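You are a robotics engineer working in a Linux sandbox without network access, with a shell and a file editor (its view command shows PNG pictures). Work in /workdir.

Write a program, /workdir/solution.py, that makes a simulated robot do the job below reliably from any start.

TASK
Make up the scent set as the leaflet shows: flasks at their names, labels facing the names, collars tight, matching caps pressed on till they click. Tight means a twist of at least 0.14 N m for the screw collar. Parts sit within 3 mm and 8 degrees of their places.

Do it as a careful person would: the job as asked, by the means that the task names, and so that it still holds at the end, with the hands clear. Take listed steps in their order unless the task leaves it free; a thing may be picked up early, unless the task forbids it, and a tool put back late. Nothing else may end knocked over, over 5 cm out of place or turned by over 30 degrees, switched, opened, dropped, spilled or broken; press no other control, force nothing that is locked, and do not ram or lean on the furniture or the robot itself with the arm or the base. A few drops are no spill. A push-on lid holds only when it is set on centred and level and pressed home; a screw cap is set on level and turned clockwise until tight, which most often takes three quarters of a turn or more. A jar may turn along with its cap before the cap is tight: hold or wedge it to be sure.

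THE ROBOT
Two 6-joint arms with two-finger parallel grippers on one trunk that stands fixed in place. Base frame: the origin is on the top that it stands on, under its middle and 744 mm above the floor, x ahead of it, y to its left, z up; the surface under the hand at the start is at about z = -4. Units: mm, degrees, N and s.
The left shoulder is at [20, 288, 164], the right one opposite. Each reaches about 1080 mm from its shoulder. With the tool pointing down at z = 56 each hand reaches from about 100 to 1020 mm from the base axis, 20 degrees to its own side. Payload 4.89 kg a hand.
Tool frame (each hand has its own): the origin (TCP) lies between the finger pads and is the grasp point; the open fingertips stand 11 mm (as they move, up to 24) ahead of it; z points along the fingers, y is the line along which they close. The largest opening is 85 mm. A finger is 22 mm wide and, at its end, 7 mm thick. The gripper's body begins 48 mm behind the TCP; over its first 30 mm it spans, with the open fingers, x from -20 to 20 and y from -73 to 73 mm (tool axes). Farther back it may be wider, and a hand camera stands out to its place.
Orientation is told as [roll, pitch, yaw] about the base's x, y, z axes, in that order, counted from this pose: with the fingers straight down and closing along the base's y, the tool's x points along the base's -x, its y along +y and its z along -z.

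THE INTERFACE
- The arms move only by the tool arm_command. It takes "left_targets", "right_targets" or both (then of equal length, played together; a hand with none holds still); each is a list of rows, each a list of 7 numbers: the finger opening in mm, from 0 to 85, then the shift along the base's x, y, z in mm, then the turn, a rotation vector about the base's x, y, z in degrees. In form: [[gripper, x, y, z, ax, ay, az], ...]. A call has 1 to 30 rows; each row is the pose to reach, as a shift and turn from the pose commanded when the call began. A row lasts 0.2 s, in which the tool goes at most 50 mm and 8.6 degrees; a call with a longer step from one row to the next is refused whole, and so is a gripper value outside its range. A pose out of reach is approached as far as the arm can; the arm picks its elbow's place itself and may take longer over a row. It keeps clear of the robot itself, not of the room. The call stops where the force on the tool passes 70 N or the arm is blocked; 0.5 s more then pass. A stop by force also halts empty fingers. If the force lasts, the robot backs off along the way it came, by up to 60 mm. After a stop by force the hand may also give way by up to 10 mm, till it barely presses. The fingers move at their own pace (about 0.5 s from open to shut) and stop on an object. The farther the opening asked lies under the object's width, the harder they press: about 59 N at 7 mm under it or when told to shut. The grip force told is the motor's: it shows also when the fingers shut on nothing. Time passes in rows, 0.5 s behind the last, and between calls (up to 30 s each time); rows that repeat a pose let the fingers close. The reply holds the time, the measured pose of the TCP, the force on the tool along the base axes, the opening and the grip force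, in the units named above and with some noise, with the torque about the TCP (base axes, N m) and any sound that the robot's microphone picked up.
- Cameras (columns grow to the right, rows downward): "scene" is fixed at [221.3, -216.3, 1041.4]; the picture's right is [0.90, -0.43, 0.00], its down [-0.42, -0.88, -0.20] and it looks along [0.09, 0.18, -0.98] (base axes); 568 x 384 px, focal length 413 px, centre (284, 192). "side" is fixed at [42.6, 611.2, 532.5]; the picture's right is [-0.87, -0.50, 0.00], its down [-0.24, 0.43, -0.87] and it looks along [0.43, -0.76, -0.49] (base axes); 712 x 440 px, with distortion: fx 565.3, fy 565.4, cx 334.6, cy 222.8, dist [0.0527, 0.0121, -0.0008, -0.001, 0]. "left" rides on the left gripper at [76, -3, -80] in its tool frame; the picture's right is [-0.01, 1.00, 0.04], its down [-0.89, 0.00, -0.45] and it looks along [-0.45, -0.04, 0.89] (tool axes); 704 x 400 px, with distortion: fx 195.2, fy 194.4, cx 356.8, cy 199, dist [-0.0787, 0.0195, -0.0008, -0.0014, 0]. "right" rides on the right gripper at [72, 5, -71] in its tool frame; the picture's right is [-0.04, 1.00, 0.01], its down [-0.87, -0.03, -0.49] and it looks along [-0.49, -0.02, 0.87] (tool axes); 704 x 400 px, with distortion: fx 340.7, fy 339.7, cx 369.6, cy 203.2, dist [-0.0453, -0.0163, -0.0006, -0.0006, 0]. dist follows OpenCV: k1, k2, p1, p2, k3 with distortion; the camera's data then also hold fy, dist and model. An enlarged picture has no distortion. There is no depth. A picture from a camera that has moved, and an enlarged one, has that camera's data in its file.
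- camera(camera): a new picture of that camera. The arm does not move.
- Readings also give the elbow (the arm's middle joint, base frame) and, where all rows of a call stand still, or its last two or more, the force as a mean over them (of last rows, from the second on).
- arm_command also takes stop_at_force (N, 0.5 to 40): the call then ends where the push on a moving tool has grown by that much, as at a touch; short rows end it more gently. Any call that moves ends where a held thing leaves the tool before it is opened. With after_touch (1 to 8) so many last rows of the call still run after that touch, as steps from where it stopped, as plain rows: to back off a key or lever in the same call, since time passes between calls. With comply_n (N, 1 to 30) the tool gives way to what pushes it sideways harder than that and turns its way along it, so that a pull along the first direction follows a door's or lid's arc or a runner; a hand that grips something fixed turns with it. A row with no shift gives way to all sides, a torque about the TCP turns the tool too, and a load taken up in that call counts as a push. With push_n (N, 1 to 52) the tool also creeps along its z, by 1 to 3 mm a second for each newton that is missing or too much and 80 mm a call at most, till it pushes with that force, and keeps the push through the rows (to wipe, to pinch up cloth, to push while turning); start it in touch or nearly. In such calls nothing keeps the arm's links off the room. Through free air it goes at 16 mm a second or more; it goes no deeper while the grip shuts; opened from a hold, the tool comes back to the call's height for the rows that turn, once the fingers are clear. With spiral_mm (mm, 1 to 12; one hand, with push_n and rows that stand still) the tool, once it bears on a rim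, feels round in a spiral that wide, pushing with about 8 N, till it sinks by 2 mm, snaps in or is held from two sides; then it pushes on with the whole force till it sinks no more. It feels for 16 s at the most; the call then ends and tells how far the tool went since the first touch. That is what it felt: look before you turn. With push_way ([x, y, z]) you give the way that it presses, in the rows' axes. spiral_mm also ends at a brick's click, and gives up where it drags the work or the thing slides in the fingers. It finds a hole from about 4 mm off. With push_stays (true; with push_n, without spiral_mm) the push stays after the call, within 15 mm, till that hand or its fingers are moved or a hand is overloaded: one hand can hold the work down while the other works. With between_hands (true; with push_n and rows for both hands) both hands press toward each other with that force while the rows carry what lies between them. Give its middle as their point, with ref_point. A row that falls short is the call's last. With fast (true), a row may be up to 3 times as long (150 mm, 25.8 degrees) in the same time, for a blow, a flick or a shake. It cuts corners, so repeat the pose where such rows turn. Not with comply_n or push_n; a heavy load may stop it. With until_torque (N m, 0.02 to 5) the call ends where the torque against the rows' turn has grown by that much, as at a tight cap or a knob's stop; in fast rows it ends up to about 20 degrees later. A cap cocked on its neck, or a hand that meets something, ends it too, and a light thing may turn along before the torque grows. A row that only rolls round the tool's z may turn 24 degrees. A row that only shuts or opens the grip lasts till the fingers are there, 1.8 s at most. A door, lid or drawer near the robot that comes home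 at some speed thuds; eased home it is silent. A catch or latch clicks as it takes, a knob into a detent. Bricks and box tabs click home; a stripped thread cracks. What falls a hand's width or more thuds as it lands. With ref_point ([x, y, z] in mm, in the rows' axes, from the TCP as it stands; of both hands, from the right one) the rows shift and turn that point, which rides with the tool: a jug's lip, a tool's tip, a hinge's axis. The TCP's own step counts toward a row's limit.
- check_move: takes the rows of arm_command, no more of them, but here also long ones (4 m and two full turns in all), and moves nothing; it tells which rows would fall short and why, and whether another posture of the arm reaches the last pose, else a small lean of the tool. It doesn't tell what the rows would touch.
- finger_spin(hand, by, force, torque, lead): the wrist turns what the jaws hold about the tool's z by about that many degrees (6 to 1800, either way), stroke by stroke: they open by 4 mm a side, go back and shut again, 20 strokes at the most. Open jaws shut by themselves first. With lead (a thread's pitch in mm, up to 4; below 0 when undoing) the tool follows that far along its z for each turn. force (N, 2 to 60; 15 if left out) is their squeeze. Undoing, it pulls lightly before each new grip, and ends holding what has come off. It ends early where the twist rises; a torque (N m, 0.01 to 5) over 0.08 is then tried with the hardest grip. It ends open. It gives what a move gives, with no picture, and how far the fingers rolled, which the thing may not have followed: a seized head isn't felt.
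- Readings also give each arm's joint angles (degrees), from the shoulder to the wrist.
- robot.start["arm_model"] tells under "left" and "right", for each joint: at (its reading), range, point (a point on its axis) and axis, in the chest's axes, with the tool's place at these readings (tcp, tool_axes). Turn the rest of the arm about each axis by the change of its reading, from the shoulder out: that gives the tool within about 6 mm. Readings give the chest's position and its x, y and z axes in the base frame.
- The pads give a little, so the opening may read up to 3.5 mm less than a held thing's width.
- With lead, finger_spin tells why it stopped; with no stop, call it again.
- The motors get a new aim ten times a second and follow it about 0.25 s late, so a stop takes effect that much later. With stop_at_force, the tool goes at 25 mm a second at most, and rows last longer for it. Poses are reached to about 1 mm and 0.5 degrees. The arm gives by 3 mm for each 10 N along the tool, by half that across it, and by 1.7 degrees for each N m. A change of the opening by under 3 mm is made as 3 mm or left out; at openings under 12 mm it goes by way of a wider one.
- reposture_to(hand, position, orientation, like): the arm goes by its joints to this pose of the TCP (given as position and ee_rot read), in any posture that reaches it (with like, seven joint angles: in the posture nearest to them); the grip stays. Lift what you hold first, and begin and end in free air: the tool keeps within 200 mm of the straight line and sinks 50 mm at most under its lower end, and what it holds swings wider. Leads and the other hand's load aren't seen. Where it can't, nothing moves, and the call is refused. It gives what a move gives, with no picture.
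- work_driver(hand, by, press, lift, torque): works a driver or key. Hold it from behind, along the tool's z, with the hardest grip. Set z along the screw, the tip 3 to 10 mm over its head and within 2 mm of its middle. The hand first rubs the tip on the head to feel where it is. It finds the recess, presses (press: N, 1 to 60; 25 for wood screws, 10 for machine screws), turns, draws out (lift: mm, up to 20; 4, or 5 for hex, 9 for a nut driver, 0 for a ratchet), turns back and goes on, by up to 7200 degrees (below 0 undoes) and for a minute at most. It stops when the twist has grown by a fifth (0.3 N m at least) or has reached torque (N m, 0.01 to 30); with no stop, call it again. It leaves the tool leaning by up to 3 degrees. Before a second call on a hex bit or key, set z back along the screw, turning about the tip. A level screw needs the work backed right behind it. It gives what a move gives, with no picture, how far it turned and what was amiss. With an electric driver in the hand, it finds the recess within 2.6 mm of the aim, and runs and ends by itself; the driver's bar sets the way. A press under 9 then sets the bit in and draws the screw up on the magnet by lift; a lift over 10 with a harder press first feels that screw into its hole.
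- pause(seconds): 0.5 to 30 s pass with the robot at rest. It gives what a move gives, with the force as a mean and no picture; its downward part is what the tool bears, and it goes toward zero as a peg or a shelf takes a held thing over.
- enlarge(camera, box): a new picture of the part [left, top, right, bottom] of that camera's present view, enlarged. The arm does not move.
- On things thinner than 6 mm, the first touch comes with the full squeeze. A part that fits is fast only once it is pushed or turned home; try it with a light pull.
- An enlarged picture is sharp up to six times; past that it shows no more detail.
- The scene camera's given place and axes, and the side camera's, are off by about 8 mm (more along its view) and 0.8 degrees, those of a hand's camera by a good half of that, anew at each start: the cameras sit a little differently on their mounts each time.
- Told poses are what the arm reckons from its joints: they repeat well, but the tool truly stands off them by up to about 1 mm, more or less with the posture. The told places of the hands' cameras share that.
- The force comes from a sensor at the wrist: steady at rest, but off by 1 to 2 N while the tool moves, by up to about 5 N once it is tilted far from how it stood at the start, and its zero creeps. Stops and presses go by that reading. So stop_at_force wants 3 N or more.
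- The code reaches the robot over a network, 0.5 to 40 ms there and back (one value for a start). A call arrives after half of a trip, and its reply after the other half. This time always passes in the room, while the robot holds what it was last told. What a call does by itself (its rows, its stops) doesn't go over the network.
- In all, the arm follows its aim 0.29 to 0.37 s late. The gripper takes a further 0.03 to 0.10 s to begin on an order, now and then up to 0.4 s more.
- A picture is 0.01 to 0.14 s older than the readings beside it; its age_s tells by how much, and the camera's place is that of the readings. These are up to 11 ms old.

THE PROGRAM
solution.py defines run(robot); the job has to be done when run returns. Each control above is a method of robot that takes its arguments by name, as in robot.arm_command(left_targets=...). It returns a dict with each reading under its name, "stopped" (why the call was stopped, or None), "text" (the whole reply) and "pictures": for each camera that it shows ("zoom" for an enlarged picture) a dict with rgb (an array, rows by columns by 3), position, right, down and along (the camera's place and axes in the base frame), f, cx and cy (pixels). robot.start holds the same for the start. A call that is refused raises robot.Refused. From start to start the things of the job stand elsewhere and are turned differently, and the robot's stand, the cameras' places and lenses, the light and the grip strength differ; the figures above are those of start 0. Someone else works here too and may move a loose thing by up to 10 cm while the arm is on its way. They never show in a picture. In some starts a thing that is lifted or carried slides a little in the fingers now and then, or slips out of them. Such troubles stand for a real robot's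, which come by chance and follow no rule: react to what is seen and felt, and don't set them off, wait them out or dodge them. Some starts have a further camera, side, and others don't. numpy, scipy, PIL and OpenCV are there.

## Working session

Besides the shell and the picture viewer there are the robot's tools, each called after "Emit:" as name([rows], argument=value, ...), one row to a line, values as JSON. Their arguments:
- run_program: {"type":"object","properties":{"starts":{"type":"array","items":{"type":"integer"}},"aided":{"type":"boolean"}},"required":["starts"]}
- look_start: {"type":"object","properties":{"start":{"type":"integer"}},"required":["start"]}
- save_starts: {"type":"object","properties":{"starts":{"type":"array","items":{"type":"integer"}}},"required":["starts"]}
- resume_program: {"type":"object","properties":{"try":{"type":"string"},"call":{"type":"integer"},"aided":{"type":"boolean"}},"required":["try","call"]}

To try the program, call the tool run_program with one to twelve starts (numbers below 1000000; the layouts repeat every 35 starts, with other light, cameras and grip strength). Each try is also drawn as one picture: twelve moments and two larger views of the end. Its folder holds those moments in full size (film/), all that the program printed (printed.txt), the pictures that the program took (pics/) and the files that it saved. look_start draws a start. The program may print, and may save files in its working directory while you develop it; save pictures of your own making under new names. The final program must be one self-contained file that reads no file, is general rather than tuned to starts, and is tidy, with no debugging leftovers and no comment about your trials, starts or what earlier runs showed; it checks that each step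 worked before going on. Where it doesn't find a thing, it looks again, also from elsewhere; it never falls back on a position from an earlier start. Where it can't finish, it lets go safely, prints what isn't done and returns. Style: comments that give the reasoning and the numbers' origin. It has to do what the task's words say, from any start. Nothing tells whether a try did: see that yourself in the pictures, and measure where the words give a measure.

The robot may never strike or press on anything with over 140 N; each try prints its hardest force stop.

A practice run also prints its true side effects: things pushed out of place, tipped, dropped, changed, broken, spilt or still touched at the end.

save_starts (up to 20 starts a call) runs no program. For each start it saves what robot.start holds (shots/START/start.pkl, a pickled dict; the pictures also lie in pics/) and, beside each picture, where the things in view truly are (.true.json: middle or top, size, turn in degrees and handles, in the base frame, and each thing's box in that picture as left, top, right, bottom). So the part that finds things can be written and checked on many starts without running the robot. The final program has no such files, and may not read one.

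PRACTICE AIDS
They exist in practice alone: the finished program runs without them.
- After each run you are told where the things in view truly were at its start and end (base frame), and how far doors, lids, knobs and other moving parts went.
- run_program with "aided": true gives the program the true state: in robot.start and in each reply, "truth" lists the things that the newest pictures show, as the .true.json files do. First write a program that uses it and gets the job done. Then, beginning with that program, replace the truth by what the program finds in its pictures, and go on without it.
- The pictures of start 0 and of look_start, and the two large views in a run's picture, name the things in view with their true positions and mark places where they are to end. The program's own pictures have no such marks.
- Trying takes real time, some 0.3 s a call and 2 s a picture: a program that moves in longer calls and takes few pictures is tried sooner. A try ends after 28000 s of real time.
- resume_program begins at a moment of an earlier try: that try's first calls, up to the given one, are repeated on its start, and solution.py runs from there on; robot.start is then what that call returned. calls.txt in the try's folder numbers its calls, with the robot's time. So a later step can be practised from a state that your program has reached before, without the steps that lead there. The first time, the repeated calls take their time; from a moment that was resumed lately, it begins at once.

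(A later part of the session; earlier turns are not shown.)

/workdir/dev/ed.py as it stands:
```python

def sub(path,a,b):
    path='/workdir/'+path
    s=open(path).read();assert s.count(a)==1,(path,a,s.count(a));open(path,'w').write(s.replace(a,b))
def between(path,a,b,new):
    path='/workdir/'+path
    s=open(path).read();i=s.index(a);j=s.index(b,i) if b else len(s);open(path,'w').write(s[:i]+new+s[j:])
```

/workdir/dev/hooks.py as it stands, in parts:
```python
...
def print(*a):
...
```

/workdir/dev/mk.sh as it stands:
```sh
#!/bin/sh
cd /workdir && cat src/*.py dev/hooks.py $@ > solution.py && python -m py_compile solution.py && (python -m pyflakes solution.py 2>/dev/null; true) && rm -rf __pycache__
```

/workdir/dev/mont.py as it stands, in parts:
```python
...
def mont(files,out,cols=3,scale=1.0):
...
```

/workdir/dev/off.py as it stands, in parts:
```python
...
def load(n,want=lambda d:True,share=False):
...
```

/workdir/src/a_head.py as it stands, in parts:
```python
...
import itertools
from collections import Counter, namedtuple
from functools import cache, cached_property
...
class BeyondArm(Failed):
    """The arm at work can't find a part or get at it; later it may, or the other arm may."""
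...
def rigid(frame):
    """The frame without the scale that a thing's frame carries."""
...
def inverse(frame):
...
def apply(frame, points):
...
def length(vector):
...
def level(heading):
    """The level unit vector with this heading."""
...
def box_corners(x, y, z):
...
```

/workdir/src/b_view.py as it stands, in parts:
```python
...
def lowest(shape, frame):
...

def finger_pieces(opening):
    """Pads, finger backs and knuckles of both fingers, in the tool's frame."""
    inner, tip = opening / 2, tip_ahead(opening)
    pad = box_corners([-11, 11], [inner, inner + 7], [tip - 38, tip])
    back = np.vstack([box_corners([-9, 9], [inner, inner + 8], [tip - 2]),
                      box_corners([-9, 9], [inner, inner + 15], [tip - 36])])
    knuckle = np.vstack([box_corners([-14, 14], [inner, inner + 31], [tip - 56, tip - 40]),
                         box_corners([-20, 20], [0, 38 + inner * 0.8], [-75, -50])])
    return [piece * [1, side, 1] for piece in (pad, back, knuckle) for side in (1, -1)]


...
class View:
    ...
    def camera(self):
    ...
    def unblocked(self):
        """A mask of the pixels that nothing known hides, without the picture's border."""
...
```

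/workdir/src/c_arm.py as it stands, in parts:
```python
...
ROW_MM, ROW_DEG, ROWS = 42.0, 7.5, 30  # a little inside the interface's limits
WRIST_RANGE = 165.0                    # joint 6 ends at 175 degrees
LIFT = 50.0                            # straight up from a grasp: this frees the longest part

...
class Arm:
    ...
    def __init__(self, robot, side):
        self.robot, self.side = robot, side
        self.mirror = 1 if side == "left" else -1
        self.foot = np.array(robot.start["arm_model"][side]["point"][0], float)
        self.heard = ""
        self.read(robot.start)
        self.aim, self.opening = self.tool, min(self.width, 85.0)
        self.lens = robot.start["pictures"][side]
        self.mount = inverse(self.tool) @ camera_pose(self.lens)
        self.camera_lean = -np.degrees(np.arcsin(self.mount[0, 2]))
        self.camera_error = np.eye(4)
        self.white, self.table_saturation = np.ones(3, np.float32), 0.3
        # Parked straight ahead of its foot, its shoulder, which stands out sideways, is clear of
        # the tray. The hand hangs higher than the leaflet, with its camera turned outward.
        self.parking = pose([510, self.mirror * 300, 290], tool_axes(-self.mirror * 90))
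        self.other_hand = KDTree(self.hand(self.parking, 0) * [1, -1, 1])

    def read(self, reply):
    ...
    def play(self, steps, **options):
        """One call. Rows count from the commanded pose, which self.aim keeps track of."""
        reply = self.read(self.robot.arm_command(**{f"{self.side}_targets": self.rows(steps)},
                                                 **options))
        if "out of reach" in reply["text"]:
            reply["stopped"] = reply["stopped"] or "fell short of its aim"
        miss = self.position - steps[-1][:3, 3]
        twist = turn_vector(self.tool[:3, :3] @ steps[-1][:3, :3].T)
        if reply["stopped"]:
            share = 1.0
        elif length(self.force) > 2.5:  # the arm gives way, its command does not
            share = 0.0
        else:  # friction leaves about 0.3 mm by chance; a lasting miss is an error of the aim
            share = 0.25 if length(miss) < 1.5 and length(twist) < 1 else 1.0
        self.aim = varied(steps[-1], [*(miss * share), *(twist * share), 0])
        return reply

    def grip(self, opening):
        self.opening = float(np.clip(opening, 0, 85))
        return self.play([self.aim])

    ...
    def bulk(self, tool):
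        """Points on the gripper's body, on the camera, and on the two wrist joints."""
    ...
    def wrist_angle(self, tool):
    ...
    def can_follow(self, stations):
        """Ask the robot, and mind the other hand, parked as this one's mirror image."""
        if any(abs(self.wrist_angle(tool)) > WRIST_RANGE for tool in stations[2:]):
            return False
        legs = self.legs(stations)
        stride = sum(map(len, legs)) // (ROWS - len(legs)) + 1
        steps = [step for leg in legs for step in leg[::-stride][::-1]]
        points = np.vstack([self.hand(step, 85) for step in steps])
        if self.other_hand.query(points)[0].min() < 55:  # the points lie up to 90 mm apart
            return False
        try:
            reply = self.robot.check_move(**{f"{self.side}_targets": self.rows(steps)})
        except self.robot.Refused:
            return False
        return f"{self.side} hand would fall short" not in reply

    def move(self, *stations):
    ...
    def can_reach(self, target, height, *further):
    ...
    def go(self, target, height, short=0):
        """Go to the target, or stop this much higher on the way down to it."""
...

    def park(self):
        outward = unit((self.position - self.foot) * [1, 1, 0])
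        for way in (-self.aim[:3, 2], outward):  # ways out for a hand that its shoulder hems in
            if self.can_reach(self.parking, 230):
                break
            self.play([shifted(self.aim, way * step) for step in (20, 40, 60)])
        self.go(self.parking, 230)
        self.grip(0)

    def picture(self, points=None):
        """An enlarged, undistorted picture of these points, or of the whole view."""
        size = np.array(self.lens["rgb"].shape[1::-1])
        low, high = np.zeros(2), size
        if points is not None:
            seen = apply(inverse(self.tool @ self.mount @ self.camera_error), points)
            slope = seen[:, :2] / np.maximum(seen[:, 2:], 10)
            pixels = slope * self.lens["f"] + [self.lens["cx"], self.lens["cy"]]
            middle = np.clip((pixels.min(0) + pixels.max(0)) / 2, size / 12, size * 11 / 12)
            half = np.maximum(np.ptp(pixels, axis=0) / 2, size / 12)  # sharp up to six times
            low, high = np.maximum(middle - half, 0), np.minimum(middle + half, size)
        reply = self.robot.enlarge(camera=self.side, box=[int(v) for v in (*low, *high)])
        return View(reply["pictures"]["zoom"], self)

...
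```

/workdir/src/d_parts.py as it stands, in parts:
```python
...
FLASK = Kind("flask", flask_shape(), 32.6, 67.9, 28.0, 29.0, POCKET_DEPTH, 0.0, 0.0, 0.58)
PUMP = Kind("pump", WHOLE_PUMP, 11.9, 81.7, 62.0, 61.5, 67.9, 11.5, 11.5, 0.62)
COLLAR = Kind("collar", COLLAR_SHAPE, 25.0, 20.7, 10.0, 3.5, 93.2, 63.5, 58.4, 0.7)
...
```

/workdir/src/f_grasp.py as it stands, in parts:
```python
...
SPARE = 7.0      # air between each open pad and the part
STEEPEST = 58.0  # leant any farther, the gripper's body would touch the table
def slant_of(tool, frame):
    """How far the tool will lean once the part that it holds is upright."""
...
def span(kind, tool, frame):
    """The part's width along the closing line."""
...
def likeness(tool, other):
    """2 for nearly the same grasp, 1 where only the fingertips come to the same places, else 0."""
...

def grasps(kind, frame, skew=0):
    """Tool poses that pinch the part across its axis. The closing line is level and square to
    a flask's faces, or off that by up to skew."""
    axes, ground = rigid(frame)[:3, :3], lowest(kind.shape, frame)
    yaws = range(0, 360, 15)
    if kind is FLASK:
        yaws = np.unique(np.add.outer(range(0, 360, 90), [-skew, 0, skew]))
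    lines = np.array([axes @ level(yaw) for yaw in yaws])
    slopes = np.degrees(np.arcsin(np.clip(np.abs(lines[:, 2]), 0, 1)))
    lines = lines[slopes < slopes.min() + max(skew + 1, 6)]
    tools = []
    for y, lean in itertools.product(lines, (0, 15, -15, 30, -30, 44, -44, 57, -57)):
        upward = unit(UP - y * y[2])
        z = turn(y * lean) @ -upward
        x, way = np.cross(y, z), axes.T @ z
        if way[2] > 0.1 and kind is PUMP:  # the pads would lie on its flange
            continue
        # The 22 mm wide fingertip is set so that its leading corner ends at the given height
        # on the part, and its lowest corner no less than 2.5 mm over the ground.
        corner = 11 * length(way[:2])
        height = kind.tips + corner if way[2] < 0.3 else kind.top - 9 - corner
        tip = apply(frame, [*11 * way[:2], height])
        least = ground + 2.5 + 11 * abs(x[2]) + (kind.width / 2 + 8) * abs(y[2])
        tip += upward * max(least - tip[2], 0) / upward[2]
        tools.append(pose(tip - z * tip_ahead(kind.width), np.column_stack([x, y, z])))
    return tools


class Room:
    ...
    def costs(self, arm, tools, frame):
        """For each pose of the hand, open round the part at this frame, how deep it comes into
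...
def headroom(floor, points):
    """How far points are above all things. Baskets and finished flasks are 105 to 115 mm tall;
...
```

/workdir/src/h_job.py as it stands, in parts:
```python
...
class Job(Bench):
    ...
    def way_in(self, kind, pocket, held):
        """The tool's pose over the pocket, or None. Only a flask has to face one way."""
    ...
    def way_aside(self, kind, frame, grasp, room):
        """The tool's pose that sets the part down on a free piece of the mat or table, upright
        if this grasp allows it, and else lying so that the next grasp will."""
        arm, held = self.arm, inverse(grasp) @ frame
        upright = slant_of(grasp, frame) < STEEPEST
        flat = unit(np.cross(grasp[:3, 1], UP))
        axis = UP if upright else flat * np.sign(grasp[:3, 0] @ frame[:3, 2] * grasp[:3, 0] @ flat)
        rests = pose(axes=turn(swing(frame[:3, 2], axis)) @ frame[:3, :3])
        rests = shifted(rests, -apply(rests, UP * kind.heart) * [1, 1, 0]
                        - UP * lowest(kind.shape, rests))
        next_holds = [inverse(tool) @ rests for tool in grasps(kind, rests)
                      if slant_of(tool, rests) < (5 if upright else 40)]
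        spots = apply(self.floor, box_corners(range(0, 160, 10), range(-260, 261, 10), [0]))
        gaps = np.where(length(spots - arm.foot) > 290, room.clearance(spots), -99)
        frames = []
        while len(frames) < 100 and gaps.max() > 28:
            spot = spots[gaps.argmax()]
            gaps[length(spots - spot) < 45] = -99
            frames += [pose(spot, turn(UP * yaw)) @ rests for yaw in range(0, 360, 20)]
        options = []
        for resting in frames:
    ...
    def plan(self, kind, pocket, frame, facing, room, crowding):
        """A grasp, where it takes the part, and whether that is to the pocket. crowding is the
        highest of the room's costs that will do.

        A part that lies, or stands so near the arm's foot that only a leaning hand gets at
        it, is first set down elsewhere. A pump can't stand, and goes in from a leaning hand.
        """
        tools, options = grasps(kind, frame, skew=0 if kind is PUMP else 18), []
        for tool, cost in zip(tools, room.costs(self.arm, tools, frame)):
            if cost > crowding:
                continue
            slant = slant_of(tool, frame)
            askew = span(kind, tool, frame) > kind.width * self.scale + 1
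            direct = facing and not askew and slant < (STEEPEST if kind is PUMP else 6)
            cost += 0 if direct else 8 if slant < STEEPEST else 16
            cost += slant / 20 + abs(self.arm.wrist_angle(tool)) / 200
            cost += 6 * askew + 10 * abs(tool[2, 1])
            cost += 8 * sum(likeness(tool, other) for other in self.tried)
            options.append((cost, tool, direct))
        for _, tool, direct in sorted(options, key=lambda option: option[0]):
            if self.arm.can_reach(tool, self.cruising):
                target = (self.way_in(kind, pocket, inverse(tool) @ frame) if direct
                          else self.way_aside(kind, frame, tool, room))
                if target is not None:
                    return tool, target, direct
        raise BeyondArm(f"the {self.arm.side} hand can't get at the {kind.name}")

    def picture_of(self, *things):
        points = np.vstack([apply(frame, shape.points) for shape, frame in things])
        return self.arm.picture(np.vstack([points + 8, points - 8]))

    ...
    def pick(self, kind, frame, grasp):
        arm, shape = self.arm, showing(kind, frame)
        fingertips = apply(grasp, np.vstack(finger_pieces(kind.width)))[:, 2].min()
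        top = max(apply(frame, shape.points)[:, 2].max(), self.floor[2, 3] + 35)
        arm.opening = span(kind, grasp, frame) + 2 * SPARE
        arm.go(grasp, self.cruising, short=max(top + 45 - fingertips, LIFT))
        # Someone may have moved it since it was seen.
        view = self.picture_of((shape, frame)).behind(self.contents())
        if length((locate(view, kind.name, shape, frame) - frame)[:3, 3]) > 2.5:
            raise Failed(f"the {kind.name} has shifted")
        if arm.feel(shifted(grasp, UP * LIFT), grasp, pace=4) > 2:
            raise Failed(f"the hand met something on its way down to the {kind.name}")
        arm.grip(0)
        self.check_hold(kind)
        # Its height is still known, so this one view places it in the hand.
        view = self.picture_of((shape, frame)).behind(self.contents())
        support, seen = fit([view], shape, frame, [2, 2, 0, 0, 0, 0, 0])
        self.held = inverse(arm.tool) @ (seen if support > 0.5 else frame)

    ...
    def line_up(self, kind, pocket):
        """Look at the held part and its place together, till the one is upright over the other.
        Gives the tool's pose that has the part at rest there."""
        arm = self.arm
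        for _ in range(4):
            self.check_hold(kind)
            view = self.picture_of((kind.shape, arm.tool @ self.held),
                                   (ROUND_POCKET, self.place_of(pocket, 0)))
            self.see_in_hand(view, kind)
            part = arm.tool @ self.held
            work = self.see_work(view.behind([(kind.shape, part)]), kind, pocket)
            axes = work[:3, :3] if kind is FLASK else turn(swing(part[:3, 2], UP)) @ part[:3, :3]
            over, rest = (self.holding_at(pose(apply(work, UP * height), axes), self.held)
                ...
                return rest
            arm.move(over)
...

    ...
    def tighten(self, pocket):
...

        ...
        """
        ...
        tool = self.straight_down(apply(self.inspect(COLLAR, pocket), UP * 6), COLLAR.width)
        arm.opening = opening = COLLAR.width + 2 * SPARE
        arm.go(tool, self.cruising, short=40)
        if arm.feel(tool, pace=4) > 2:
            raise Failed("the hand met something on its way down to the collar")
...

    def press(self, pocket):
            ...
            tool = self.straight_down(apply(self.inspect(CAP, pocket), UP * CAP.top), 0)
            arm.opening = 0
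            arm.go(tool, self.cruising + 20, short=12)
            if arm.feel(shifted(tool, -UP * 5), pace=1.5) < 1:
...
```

```bash
cd /workdir && cat > /tmp/edit6.py <<'E'
exec(open('/workdir/dev/ed.py').read())
sub('src/a_head.py','from collections import Counter, namedtuple','from collections import Counter, deque, namedtuple')
sub('src/c_arm.py','''        self.heard = ""
''','''        self.heard, self.trail = "", deque(maxlen=2 * ROWS)
''')
sub('src/c_arm.py','''        miss = self.position - steps[-1][:3, 3]
''','''        reached = np.argmin([np.abs(step - self.tool).sum() for step in steps])
        self.trail += [self.aim, *steps[:reached]]
        miss = self.position - steps[-1][:3, 3]
''')
between('src/c_arm.py','    def park','    def picture','''    def park(self):
        """An arm that the rest of the robot hems in first backs out the way it came."""
        for step in list(self.trail)[::-2]:
            if self.can_reach(self.parking, OVER_LEAFLET):
                break
            self.move(step)
        self.go(self.parking, OVER_LEAFLET)
        self.grip(0)

''')
sub('src/c_arm.py','''LIFT = 50.0 ''','''OVER_LEAFLET = 230.0                   # rising on from here, the hand passes over the leaflet
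LIFT = 50.0 ''')
sub('src/c_arm.py','''        """Ask the robot, and mind the other hand, parked as this one's mirror image."""''',
'''        """Ask the robot, which reckons with the fingers as they stand now. Also keep well off
        the other hand, which is parked as this one's mirror image."""''')
sub('src/c_arm.py','''        self.opening = float(np.clip(opening, 0, 85))
        return self.play([self.aim])''','''        if opening != self.opening:
            self.opening = min(opening, 85)
            self.play([self.aim])''')
sub('src/g_bench.py','''        arm = self.arm
        if headroom(self.floor, arm.bulk(tool)).min() < 5 or not arm.can_reach(tool, self.cruising):
            return False
        arm.opening = 85
''','''        arm = self.arm
        arm.grip(85)
        if headroom(self.floor, arm.bulk(tool)).min() < 5 or not arm.can_reach(tool, self.cruising):
            return False
''')
between('src/f_grasp.py','def grasps(','    tools = []','''def awkwardness(kind, tool, frame):
    """A cost for closing off the level, or off square to a flask's faces."""
    excess = span(kind, tool, frame) - kind.width * length(frame[:3, 0])
    return 10 * abs(tool[2, 1]) + 0.7 * excess


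def grasps(kind, frame):
    """Tool poses that pinch the part across its axis, closing along a line that is about level."""
    axes, ground = rigid(frame)[:3, :3], lowest(kind.shape, frame)
    lines = np.array([axes @ level(yaw) for yaw in range(0, 360, 18)])
    slopes = np.abs(lines[:, 2])
    lines = lines[slopes < slopes.min() + (0.1 if kind is PUMP else 0.35)]
''')
sub('src/h_job.py','''        next_holds = [inverse(tool) @ rests for tool in grasps(kind, rests)
                      if slant_of(tool, rests) < (5 if upright else 40)]
''','''        next_holds = [(awkwardness(kind, tool, rests), inverse(tool) @ rests)
                      for tool in grasps(kind, rests)
                      if slant_of(tool, rests) < (5 if upright else 40)]
        least = min(cost for cost, _ in next_holds)
        next_holds = [hold for cost, hold in next_holds if cost < least + 1]
''')
between('src/h_job.py','        tools, options = grasps(kind, frame, skew','    def picture_of','''        arm, tools, options = self.arm, grasps(kind, frame), []
        for tool, cost in zip(tools, room.costs(arm, tools, frame)):
            if cost > crowding:
                continue
            slant, awkward = slant_of(tool, frame), awkwardness(kind, tool, frame)
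            direct = slant < STEEPEST if kind is PUMP else facing and slant < 6 and awkward < 2
            cost += 0 if direct else 8 if slant < STEEPEST else 16
            cost += awkward + slant / 20 + abs(arm.wrist_angle(tool)) / 200
            cost += 8 * sum(likeness(tool, other) for other in self.tried)
            options.append((cost, tool, direct))
        for _, tool, direct in sorted(options, key=lambda option: option[0]):
            arm.grip(kind.width)  # the ways with the part are checked first
            if arm.can_reach(tool, self.cruising):
                target = (self.way_in(kind, pocket, inverse(tool) @ frame) if direct
                          else self.way_aside(kind, frame, tool, room))
                arm.grip(span(kind, tool, frame) + 2 * SPARE)
                if target is not None and arm.can_reach(tool, self.cruising):
                    return tool, target, direct
        raise BeyondArm(f"the {arm.side} hand can't get at the {kind.name}")

''')
sub('src/h_job.py','''        arm.opening = span(kind, grasp, frame) + 2 * SPARE
''','''        arm.grip(span(kind, grasp, frame) + 2 * SPARE)
''')
sub('src/h_job.py','''        arm.opening = opening = COLLAR.width + 2 * SPARE
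''','''        opening = COLLAR.width + 2 * SPARE
        arm.grip(opening)
''')
sub('src/h_job.py','''            arm.opening = 0
''','''            arm.grip(0)
''')
E
python /tmp/edit6.py; for a in "22 120 240" "6 225 420" "28 190 330" "28 625 690" "11 850 910" "27 1160 1200"; do echo "== $a"; dev/seg.sh 021 $a 170 | grep -v -E "judge|> \{\} .*head pan" | sed "s/, 'head pan.*//" ; done
```

```text
== 22 120 240
 129 154 pick v34 0.93 d[0.8 0.5 0.2]
 129 154 pick w 32.4 held [-9.9 0.3 52.0]
 138 158 > [397.4, 54.4, 57.6] F [0.7, -0.1, 0.2] w 32.4 {'stopped': 'touch'}
 145 170 identify flask violet [35, 37] [393.9 55.8 32.2] 0.81 [394.7 55.6 0.9] h72.7 t0.3
 145 172 plan [394.6 55.7 51.6] y-107 l0 cost 0.0 span 32 -> [289.8 19.7 107.7] y5 l0 True
 156 178 pick v40 0.95 d[-0.0 0.4 -0.0]
 156 178 pick w 32.4 held [ 0.1 0.5 50.1]
 157 180 > {} [391.7, 54.5, 181.7] F [-0.1, -0.2, -0.2] w 0.0 {'stopped': 'stopped in row 5 (left hand): the held thing left the tool; the commanded pose is now the '}
 157 180 violet flask: the left arm stopped in row 5 (left hand): the held thing left the tool; the commanded pose is now the measured one
 183 223 identify flask violet [48, 50] [394.6 55.7 28.3] 0.82 [396.0 56.9 1.2] h70.6 t0.7
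 183 225 plan [395.7 57.1 51.9] y-19 l0 cost 2.0 span 32 -> [289.5 20.0 107.7] y95 l0 True
 194 231 pick v53 0.94 d[ 1.1 0.4 -0.0]
 194 231 pick w 32.0 held [ 1.5 -0.0 51.0]
 200 234 see_in_hand v54 0.95 d[-0.3 -0.0 -0.2] r[ 0.1 -0.6 0.0]
 205 236 > [289.0, 20.5, 61.6] F [-0.3, -0.1, 0.6] w 32.0 {'stopped': 'touch'}
 205 236 feel flask try 0 gap 0.4 
 211 242 see_fitted v55 0.97 d[0.5 0.1 0.0] r[ 0.0 0.0 -0.4]
 211 242 inspect [0.5 0.0 0.0]
 211 242 finish ===== flask 1 True real 245
 216 252 identify flask lime [56, 58] [332.3 180.8 35.5] 0.79 [332.9 181.9 0.5] h40.1 t0.7
 216 254 plan [332.6 182.0 51.2] y-50 l0 cost 0.0 span 32 -> [295.4 -44.7 107.7] y-85 l0 True
 230 260 pick v61 0.91 d[-0.1 0.6 0.0]
 230 260 pick w 32.4 held [ 0.0 -0.0 50.8]
 233 263 see_in_hand v62 0.90 d[ 0.3 0.5 -0.1] r[-0.4 0.1 -0.0]
 233 263 tray v62 1.00 d[-0.9 0.8 0.0]
 238 265 > [294.0, -44.8, 60.9] F [0.3, -0.4, 1.0] w 32.4 {'stopped': 'touch'}
 238 265 feel flask try 0 gap -0.3 
== 6 225 420
 226 249 identify pump pale [60, 62] [393.4 107.4 72.4] 0.68 [393.3 108.8 6.6] h-4.0 t1.4
 226 251 plan [393.5 107.3 92.7] y11 l0 cost 3.7 span 12 -> [260.6 74.4 203.8] y-34 l0 True
 241 257 pick v65 0.88 d[-0.1 -1.0 0.0]
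 241 257 pick w 11.9 held [-0.2 -1.0 86.6]
 243 259 > {} [309.4, 86.8, 218.8] F [0.1, -0.3, 0.2] w 0.0 {'stopped': 'stopped in row 9 (left hand): the held thing left the tool; the commanded pose is now the ', 'hea
 243 259 rose pump: the left arm stopped in row 9 (left hand): the held thing left the tool; the commanded pose is now the measured one
 253 268 match_tray 66 [253.7 -25.8 32.3] h-3.8 t0.0 0.75
 268 302 identify pump pale [73, 75] [393.5 107.3 69.4] 0.33 [403.8 103.2 9.9] h-3.7 t9.7
 282 312 identify pump pale [77, 79] [421.4 164.2 72.4] 0.81 [422.8 165.2 10.8] h-3.8 t0.3
 282 314 plan [422.5 165.2 96.9] y-34 l0 cost 5.5 span 12 -> [260.4 74.8 203.8] y-34 l0 True
 294 320 pick v82 0.97 d[ 1.1 -0.8 -0.0]
 294 320 pick w 11.6 held [ 1.4 -1.1 86.1]
 297 323 see_in_hand v83 0.69 d[3.3 0.4 0.5] r[-0.3 2.7 -0.0]
 297 323 flask v83 0.82 d[ 0.2 -0.4 0.0]
 309 326 > [262.4, 74.6, 115.4] F [-0.8, -0.6, 0.1] w 11.6 {'stopped': 'touch'}
 309 326 feel pump try 0 gap 0.7 
 313 332 flask v84 0.84 d[ 0.3 -0.6 0.0] r[0.0 0.0 0.5]
 313 332 see_fitted v84 0.90 d[0.3 0.6 0.1]
 313 332 inspect [0.5 0.0 0.1]
 313 332 finish ===== pump 0 True real 411
 319 342 identify pump pale [85, 87] [429.0 263.9 72.4] 0.58 [429.6 264.5 12.4] h-3.9 t0.4
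 335 348 identify pump pale [85, 87, 89] [429.0 263.9 72.4] 0.54 [429.2 263.5 10.2] h-3.9 t0.2
 355 358 identify pump pale [91, 93] [425.7 215.4 72.4] 0.79 [426.3 215.0 10.7] h-3.9 t0.5
 355 360 plan [426.6 211.3 98.9] y-79 l15 cost 3.7 span 12 -> [258.7 5.2 205.8] y-49 l15 True
 366 366 pick v96 0.82 d[ 0.9 -0.4 0.2]
 366 366 pick w 11.9 held [-18.3 -0.3 86.6]
 369 369 see_in_hand v97 0.81 d[-0.7 0.3 0.0] r[-0.3 -0.5 -0.1]
 369 369 flask v97 0.72 d[-0.1 -0.0 0.0] r[0.0 0.0 0.3]
 381 372 > [259.5, 4.6, 116.8] F [-1.2, -0.6, 1.0] w 11.9 {'stopped': 'touch'}
 381 372 feel pump try 0 gap 0.2 
 385 378 flask v98 0.66 d[ 0.7 -0.2 0.0] r[0.0 0.0 0.4]
 385 378 see_fitted v98 0.91 d[-0.2 0.2 0.6]
 385 378 inspect [ 0.5 -0.0 0.6]
 385 378 finish ===== pump 1 True real 518
 391 388 identify pump pale [99, 101] [418.7 118.0 72.4] 0.27 [436.1 173.8 75.6] h-8.9 t96.1
 405 398 identify pump pale [103, 105] [374.2 2.2 14.1] 0.70 [414.7 43.5 22.7] h-44.8 t98.0
 405 400 plan [354.1 -17.5 32.7] y-135 l44 cost 6.4 span 12 -> [230.9 -52.6 201.4] y-19 l54 True
 417 403 pump v107 0.67 d[0.1 0.5 0.0] r[ 0.0 0.0 -0.3]
== 28 190 330
 191 180 pick v46 0.88 d[-0.8 -0.7 0.0]
 191 180 pick w 33.1 held [-1.2 -0.3 52.2]
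 195 183 see_in_hand v47 0.90 d[-0.6 0.3 -0.7] r[-0.1 -1.0 0.0]
 200 185 > [287.3, 6.9, 72.4] F [0.8, -0.2, 0.8] w 33.1 {'stopped': 'touch'}
 200 185 feel flask try 0 gap 1.6 
 204 191 see_fitted v48 0.95 d[ 0.1 -0.1 0.0] r[ 0.0 0.0 -1.0]
 204 191 inspect [ 0.1 -0.1 0.0]
 204 191 finish ===== flask 2 True real 249
 213 217 identify flask amber [49, 51] [197.5 310.2 17.0] 0.72 [211.9 310.2 15.1] h-91.1 t90.1
 213 234 plan [176.2 311.0 25.0] y-1 l44 cost 0.0 span 33 -> [402.9 64.4 36.5] y-81 l44 False
 229 237 flask v53 0.76 d[ 1.3 -0.6 0.0] r[ 0.0 -0.0 0.1]
 237 240 pick v54 0.65 d[-1.1 -0.4 -1.1]
 237 240 pick w 33.1 held [-33.9 -0.0 -18.6]
 251 244 > [403.2, 64.3, 36.2] F [0.0, 0.1, -0.3] w 33.1 {'stopped': 'touch'}
 261 256 identify flask amber [55, 57] [404.3 55.2 25.8] 0.70 [408.2 27.8 25.8] h-171.0 t89.2
 261 259 plan [399.8 81.0 33.5] y99 l57 cost 4.2 span 33 -> [397.1 13.8 63.9] y-81 l32 False
 286 264 > [399.6, 81.1, 46.5] F [1.2, 2.4, 0.8] w 47.2 {'stopped': 'touch'}
 286 264 amber flask: the hand met something on its way down to the flask
 301 273 match_tray 60 [290.9 39.5 35.0] h-6.7 t0.0 0.84
 319 307 identify flask amber [67, 69] [403.8 55.6 26.2] 0.71 [408.8 27.7 25.8] h-170.7 t89.7
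 319 312 plan [403.6 61.3 36.9] y-81 l15 cost 0.0 span 33 -> [401.1 42.6 37.6] y-81 l15 False
== 28 625 690
 631 572 identify collar gold [133, 135] [ 381.7 -299.0 17.5] 0.95 [ 381.4 -298.0 10.2] h-6.6 t0.0
 631 574 plan [ 381.4 -298.0 36.8] y-82 l0 cost 2.6 span 25 -> [302.0 137.8 171.1] y53 l0 True
 643 579 rose collar: the fingers, 0 mm apart, don't hold the collar
 656 588 match_tray 138 [290.7 39.3 35.4] h-6.6 t0.0 0.72
 673 622 identify collar gold [145, 147] [ 381.4 -298.0 20.2] 0.00 None
 682 632 identify collar gold [149, 151] [ 434.6 -234.4 17.5] 0.96 [ 433.4 -233.5 9.6] h-6.6 t0.2
 682 634 plan [ 433.4 -233.5 36.2] y8 l0 cost 1.4 span 25 -> [302.1 137.7 171.1] y53 l0 True
== 11 850 910
 855 632 identify collar gold [138, 140] [463.7 10.3 12.7] 0.95 [464.0 9.8 5.6] h5.9 t0.2
 855 634 plan [464.0 9.8 32.2] y21 l0 cost 1.7 span 25 -> [304.5 5.6 167.0] y51 l0 True
 868 639 amber collar: the fingers, 0 mm apart, don't hold the collar
 879 648 match_tray 143 [294.5 104.9 30.7] h5.9 t0.0 0.72
 895 682 identify collar gold [150, 152] [464.0 9.8 15.6] 0.00 None
 903 692 identify collar gold [154, 156] [434.5 75.5 12.7] 0.94 [433.4 75.1 5.1] h5.9 t0.2
 903 694 plan [433.4 75.1 31.7] y36 l0 cost 0.0 span 25 -> [304.7 5.8 167.0] y51 l0 True
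== 27 1160 1200
1163 844 > [281.3, 89.1, 113.3] F [0.6, 0.2, 0.6] w 25.2 {'stopped': 'touch'}
1163 844 feel cap try 0 gap -0.0 
1164 845 play [281.4 89.3 113.1] [-0.2 -0.8 7.4]
1165 846 play [281.6 89.6 113.0] [-1.0 -2.0 14.4]
1166 847 play [281.7 89.5 112.9] [-1.8 -0.9 21.2]
1167 848 play [281.9 89.7 112.7] [-1.4 -2.7 25.8]
1168 849 play [282.0 89.5 111.0] [-0.9 -0.7 29.1]
1169 850 play [281.9 89.7 107.8] [-1.5 -0.8 29.7]
1170 851 play [282.0 89.8 106.2] [-0.5 0.0 31.8]
1171 852 play [282.0 90.0 106.6] [ 0.0 -0.5 3.1]
1173 854 lime cap: the cap has not clicked
1181 862 see_fitted v187 0.95 d[0.0 0.0 1.2]
1181 862 inspect [0.6 0.2 2.0]
1186 865 > [281.9, 90.1, 135.4] F [0.8, -0.3, 1.2] w 0.0 {'stopped': 'touch'}
1187 866 play [282.0 90.3 135.2] [ 0.3 -1.2 7.3]
1188 867 play [281.9 90.3 135.0] [ 0.5 -1.4 14.3]
1189 868 play [282.5 90.1 135.0] [-1.6 -1.9 19.3]
1190 869 play [282.6 89.9 134.8] [-2.2 -1.8 25.9]
1191 870 play [282.4 90.2 134.7] [-1.7 -3.7 33.0]
1192 871 play [282.4 90.0 134.5] [-2.3 -3.3 39.6]
1193 872 > {} [281.9, 89.7, 133.4] F [-2.8, -3.6, 44.6] w 0.0 {'heard': 'snap'}
1193 872 play [281.9 89.7 133.4] [-2.8 -3.6 44.6]
1194 873 play [281.8 89.3 134.2] [ 0.4 -0.1 3.6]
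1198 879 see_fitted v188 0.93 d[ 0.0 0.0 -0.2]
1198 879 inspect [0.0 0.3 0.4]
1198 879 finish ===== cap 2 True real 1865
1199 883 match_tray 189 [278.2 120.4 26.7] h5.3 t0.0 0.71
```

```bash
cd /workdir && cat > dev/x.py <<'E'
def _run(robot):
    r=robot.pause(seconds=.5);print(r['left_joint angles'],r['left_elbow'],r['left_force'],r['left_ft_torque'])
    r=robot.arm_command(left_targets=[[47,0,0,-1.5,0,0,0],[47,0,0,-3,0,0,0],[47,0,0,-3,0,0,0]]);print(r['left_position'],r['left_force'],r['left_ft_torque'])
    ims=[robot.camera(camera=c)['pictures'][c]['rgb'] for c in('scene','left')]
    h=max(i.shape[0] for i in ims)
    cv2.imwrite('a.png',np.hstack([np.pad(i,((0,h-i.shape[0]),(0,0),(0,0))) for i in ims])[...,::-1])
def verdict(r):pass
E
dev/mk.sh dev/x.py
```

```text
(no output)
```

Emit:
resume_program(try="021_start28", call=264)

```text
start 28: the program ran to its end; ended at 289 s after 4 calls; force stops 0; side effects: scent board is still touched; picture: runs/024_start28/film.png
truly, at the start (base frame, mm): rose flask middle [357.0, 313.0, 44.0], turned 165.0 degrees; spray pump middle [476.0, 318.0, 54.0], turned -96.0 degrees; violet flask middle [290.0, 236.0, 44.0], turned -116.0 degrees; spray pump middle [470.0, 269.0, 54.0], turned 39.0 degrees; lime flask middle [370.0, 227.0, 44.0], turned -61.0 degrees; spray pump middle [465.0, 221.0, 54.0], turned 97.0 degrees; amber flask middle [180.0, 310.0, 15.0], turned 90.0 degrees; spray pump middle [459.0, 172.0, 54.0], turned 129.0 degrees; screw collar middle [243.0, -141.0, 20.0], turned -96.0 degrees; pink flask cap middle [270.0, -225.0, 24.0], turned 90.0 degrees; screw collar middle [468.0, -55.0, 20.0], turned -174.0 degrees; purple flask cap middle [256.0, -269.0, 24.0],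 turned -81.0 degrees; screw collar middle [310.0, -149.0, 20.0], turned -96.0 degrees; green flask cap middle [350.0, -114.0, 24.0], turned -132.0 degrees; screw collar middle [382.0, -298.0, 20.0], turned -176.0 degrees; orange flask cap middle [400.0, -202.0, 24.0], turned 93.0 degrees
truly, at the end (base frame, mm): rose flask middle [302.0, 138.0, 53.0], turned -96.0 degrees; spray pump middle [476.0, 318.0, 54.0], turned -96.0 degrees; violet flask middle [295.0, 72.0, 53.0], turned -96.0 degrees; spray pump middle [470.0, 269.0, 54.0], turned 39.0 degrees; lime flask middle [287.0, 7.0, 53.0], turned -96.0 degrees; spray pump middle [465.0, 221.0, 54.0], turned 97.0 degrees; amber flask middle [404.0, 61.0, 26.0], turned 9.0 degrees; spray pump middle [459.0, 172.0, 54.0], turned 129.0 degrees; screw collar middle [243.0, -141.0, 20.0], turned -96.0 degrees; pink flask cap middle [270.0, -225.0, 24.0], turned 90.0 degrees; screw collar middle [468.0, -55.0, 20.0], turned -174.0 degrees; purple flask cap middle [256.0, -269.0, 24.0], turned -81.0 degrees; screw collar middle [310.0, -149.0, 20.0], turned -96.0 degrees; green flask cap middle [350.0, -114.0, 24.0], turned -132.0 degrees; screw collar middle [382.0, -298.0, 20.0], turned -176.0 degrees; orange flask cap middle [400.0, -202.0, 24.0], turned 93.0 degrees
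```

```bash
cd /workdir && cat runs/024_*/log.txt | cut -c1-350
```

```text
 287    1 [0.8, 26.7, 0.0, 150.2, 191.9, 34.2, 107.5] [251.0, 410.1, 544.0] [1.2, 2.4, 1.1] [-0.1, 0.1, -0.1]
 288    2 [400.0, 81.4, 45.0] [0.9, 1.3, 7.5] [0.36, -0.23, -0.14]
```

View /workdir/runs/024_start28/a.png

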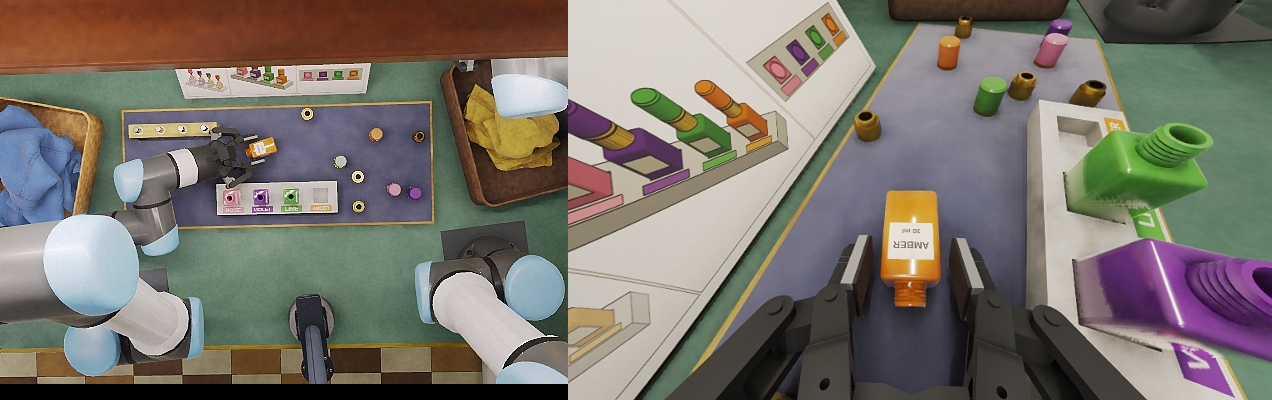

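```bash
cd /workdir && cat > /tmp/edit7.py <<'E'
exec(open('/workdir/dev/ed.py').read())
sub('src/a_head.py' if 'def finger_pieces' in open('/workdir/src/a_head.py').read() else 'src/b_view.py','''                         box_corners([-20, 20], [0, 38 + inner * 0.8], [-75, -50])])''','''                         box_corners([-11, 11], [62 + inner / 7], np.array([-70, -56]) - inner / 2),
                         box_corners([-20, 20], [0, 38 + inner * 0.6], [-75, -50])])''')
E
python /tmp/edit7.py; cat > dev/idstat.py <<'E'
"""identify scores against the truth at the start"""
import re,sys,glob,pickle,numpy as np
from collections import defaultdict
TOP=dict(flask=67.9,pump=81.7,collar=20.7,cap=29.2);C=dict(rose='pink',violet='purple',lime='green',amber='orange')
R=defaultdict(list)
for d in sorted(sum((glob.glob('/workdir/runs/%s_*'%r) for r in sys.argv[1:]),[])):
    for l in open(d+'/log.txt'):
        m=re.search(r'identify (\w+) (\w+) (\[.*?\]) \[(.*?)\] (\S+) \[(.*?)\] h\S+ t(\S+)',l)
        if not m:continue
        n=eval(m[3]);T=pickle.load(open(d+'/v%03d.pkl'%(n[-1]+1),'rb'))['truth']
        if not T:continue
        T=T['things'] if isinstance(T,dict) else T
        name={'flask':m[2]+' flask','pump':'spray pump','collar':'screw collar'}.get(m[1]) or C[m[2]]+' flask cap'
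        P=np.array(m[6].split(),float);Q=np.array(m[4].split(),float)
        c=[t for t in T if t['name']==name and np.linalg.norm((t['centre']-Q)[:2])<(40 if t['tilt']>45 else 22)]
        if c:
            t=c[0];e=np.linalg.norm(t['centre']-P-[0,0,TOP[m[1]]/2]) if t['tilt']<5 else abs(np.linalg.norm(t['centre']-P)-TOP[m[1]]/2)
            k='good' if e<4.5 and abs(float(m[7])-t['tilt'])<6 else 'misfit'
        else:k='absent'
        R[m[1],k].append((float(m[5]),d[-11:].replace('start',''),n[0]))
for k in sorted(R):
    v=sorted(R[k],reverse=k[1]!='good');print(k,len(v),v[:7])
E
python dev/idstat.py 021; python - <<'E'
exec(open('/workdir/dev/off.py').read())
ims=[]
for v in load((21,28),lambda d:d['n'] in (56,59,134)):
    print(v.tag,v.arm.width)
    im=v.raw[...,::-1].copy();m=np.uint8(v.unblocked()==0)
    cv2.drawContours(im,cv2.findContours(m,cv2.RETR_LIST,cv2.CHAIN_APPROX_NONE)[0],-1,(0,255,255),1);ims.append(im)
import json
a=cv2.imread('/workdir/runs/024_start28/a.png')[:,568:].copy()
j=json.load(open(sorted(glob.glob('/workdir/runs/024_start28/pics/*left.json'))[-1]));print({k:j[k] for k in j if k in('f','cx','cy','dist','fy')})
v=load((21,28),lambda d:d['n']==59)[0]
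for p in finger_pieces(47.2):
    s=apply(inverse(v.arm.mount@v.arm.camera_error),p);u=s[:,:2]/s[:,2:]*j['f']+[j['cx'],j['cy']]
    cv2.polylines(a,[cv2.convexHull(np.int32(u))],True,(0,255,255))
mont([a]+ims[:1],'/workdir/dev/m1.png',2)
E
```

```text
('cap', 'good') 51 [(0.83, '/021_2', 190), (0.84, '021_28', 202), (0.85, '/021_6', 190), (0.86, '/021_6', 226), (0.86, '021_14', 204), (0.87, '/021_7', 156), (0.87, '/021_9', 160)]
('collar', 'absent') 8 [(0.57, '021_22', 128), (0.56, '/021_7', 136), (0.55, '021_26', 108), (0.55, '021_14', 118), (0.55, '/021_9', 107), (0.54, '/021_2', 119), (0.53, '021_27', 117)]
('collar', 'good') 49 [(0.76, '/021_6', 150), (0.84, '/021_9', 135), (0.85, '021_27', 121), (0.88, '/021_7', 109), (0.88, '021_22', 159), (0.89, '/021_6', 174), (0.89, '021_26', 136)]
('flask', 'absent') 5 [(0.26, '021_31', 41), (0.25, '021_31', 97), (0.22, '021_31', 78), (0.2, '021_31', 86), (0.2, '021_31', 82)]
('flask', 'good') 88 [(0.63, '/021_2', 51), (0.63, '021_31', 101), (0.66, '021_28', 73), (0.66, '021_31', 101), (0.67, '021_31', 45), (0.7, '021_22', 64), (0.7, '021_28', 55)]
('pump', 'absent') 4 [(0.34, '/021_6', 115), (0.33, '/021_6', 73), (0.31, '/021_6', 111), (0.27, '/021_6', 99)]
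('pump', 'good') 43 [(0.54, '/021_6', 85), (0.58, '/021_6', 85), (0.68, '/021_6', 60), (0.7, '/021_6', 103), (0.72, '/021_6', 126), (0.72, '021_26', 68), (0.72, '021_26', 76)]
examine 85.1
pick 47.2
examine 85.1
{'f': 200.9, 'cx': 336.1, 'cy': 198.9, 'fy': 200.8, 'dist': [-0.023, 0.011, -0.0013, -0.0019, 0]}
```

View /workdir/dev/m1.png

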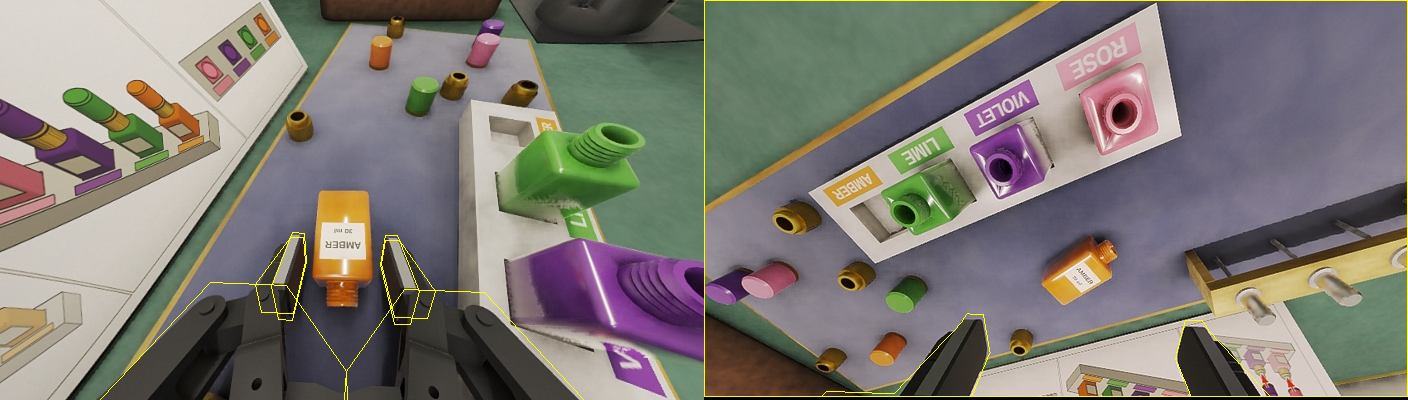

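```bash
cd /workdir && sed -i 's/11.5, 11.5, 0.62)/11.5, 11.5, 0.56)/' src/d_parts.py && dev/mk.sh
```

```text
(no output)
```

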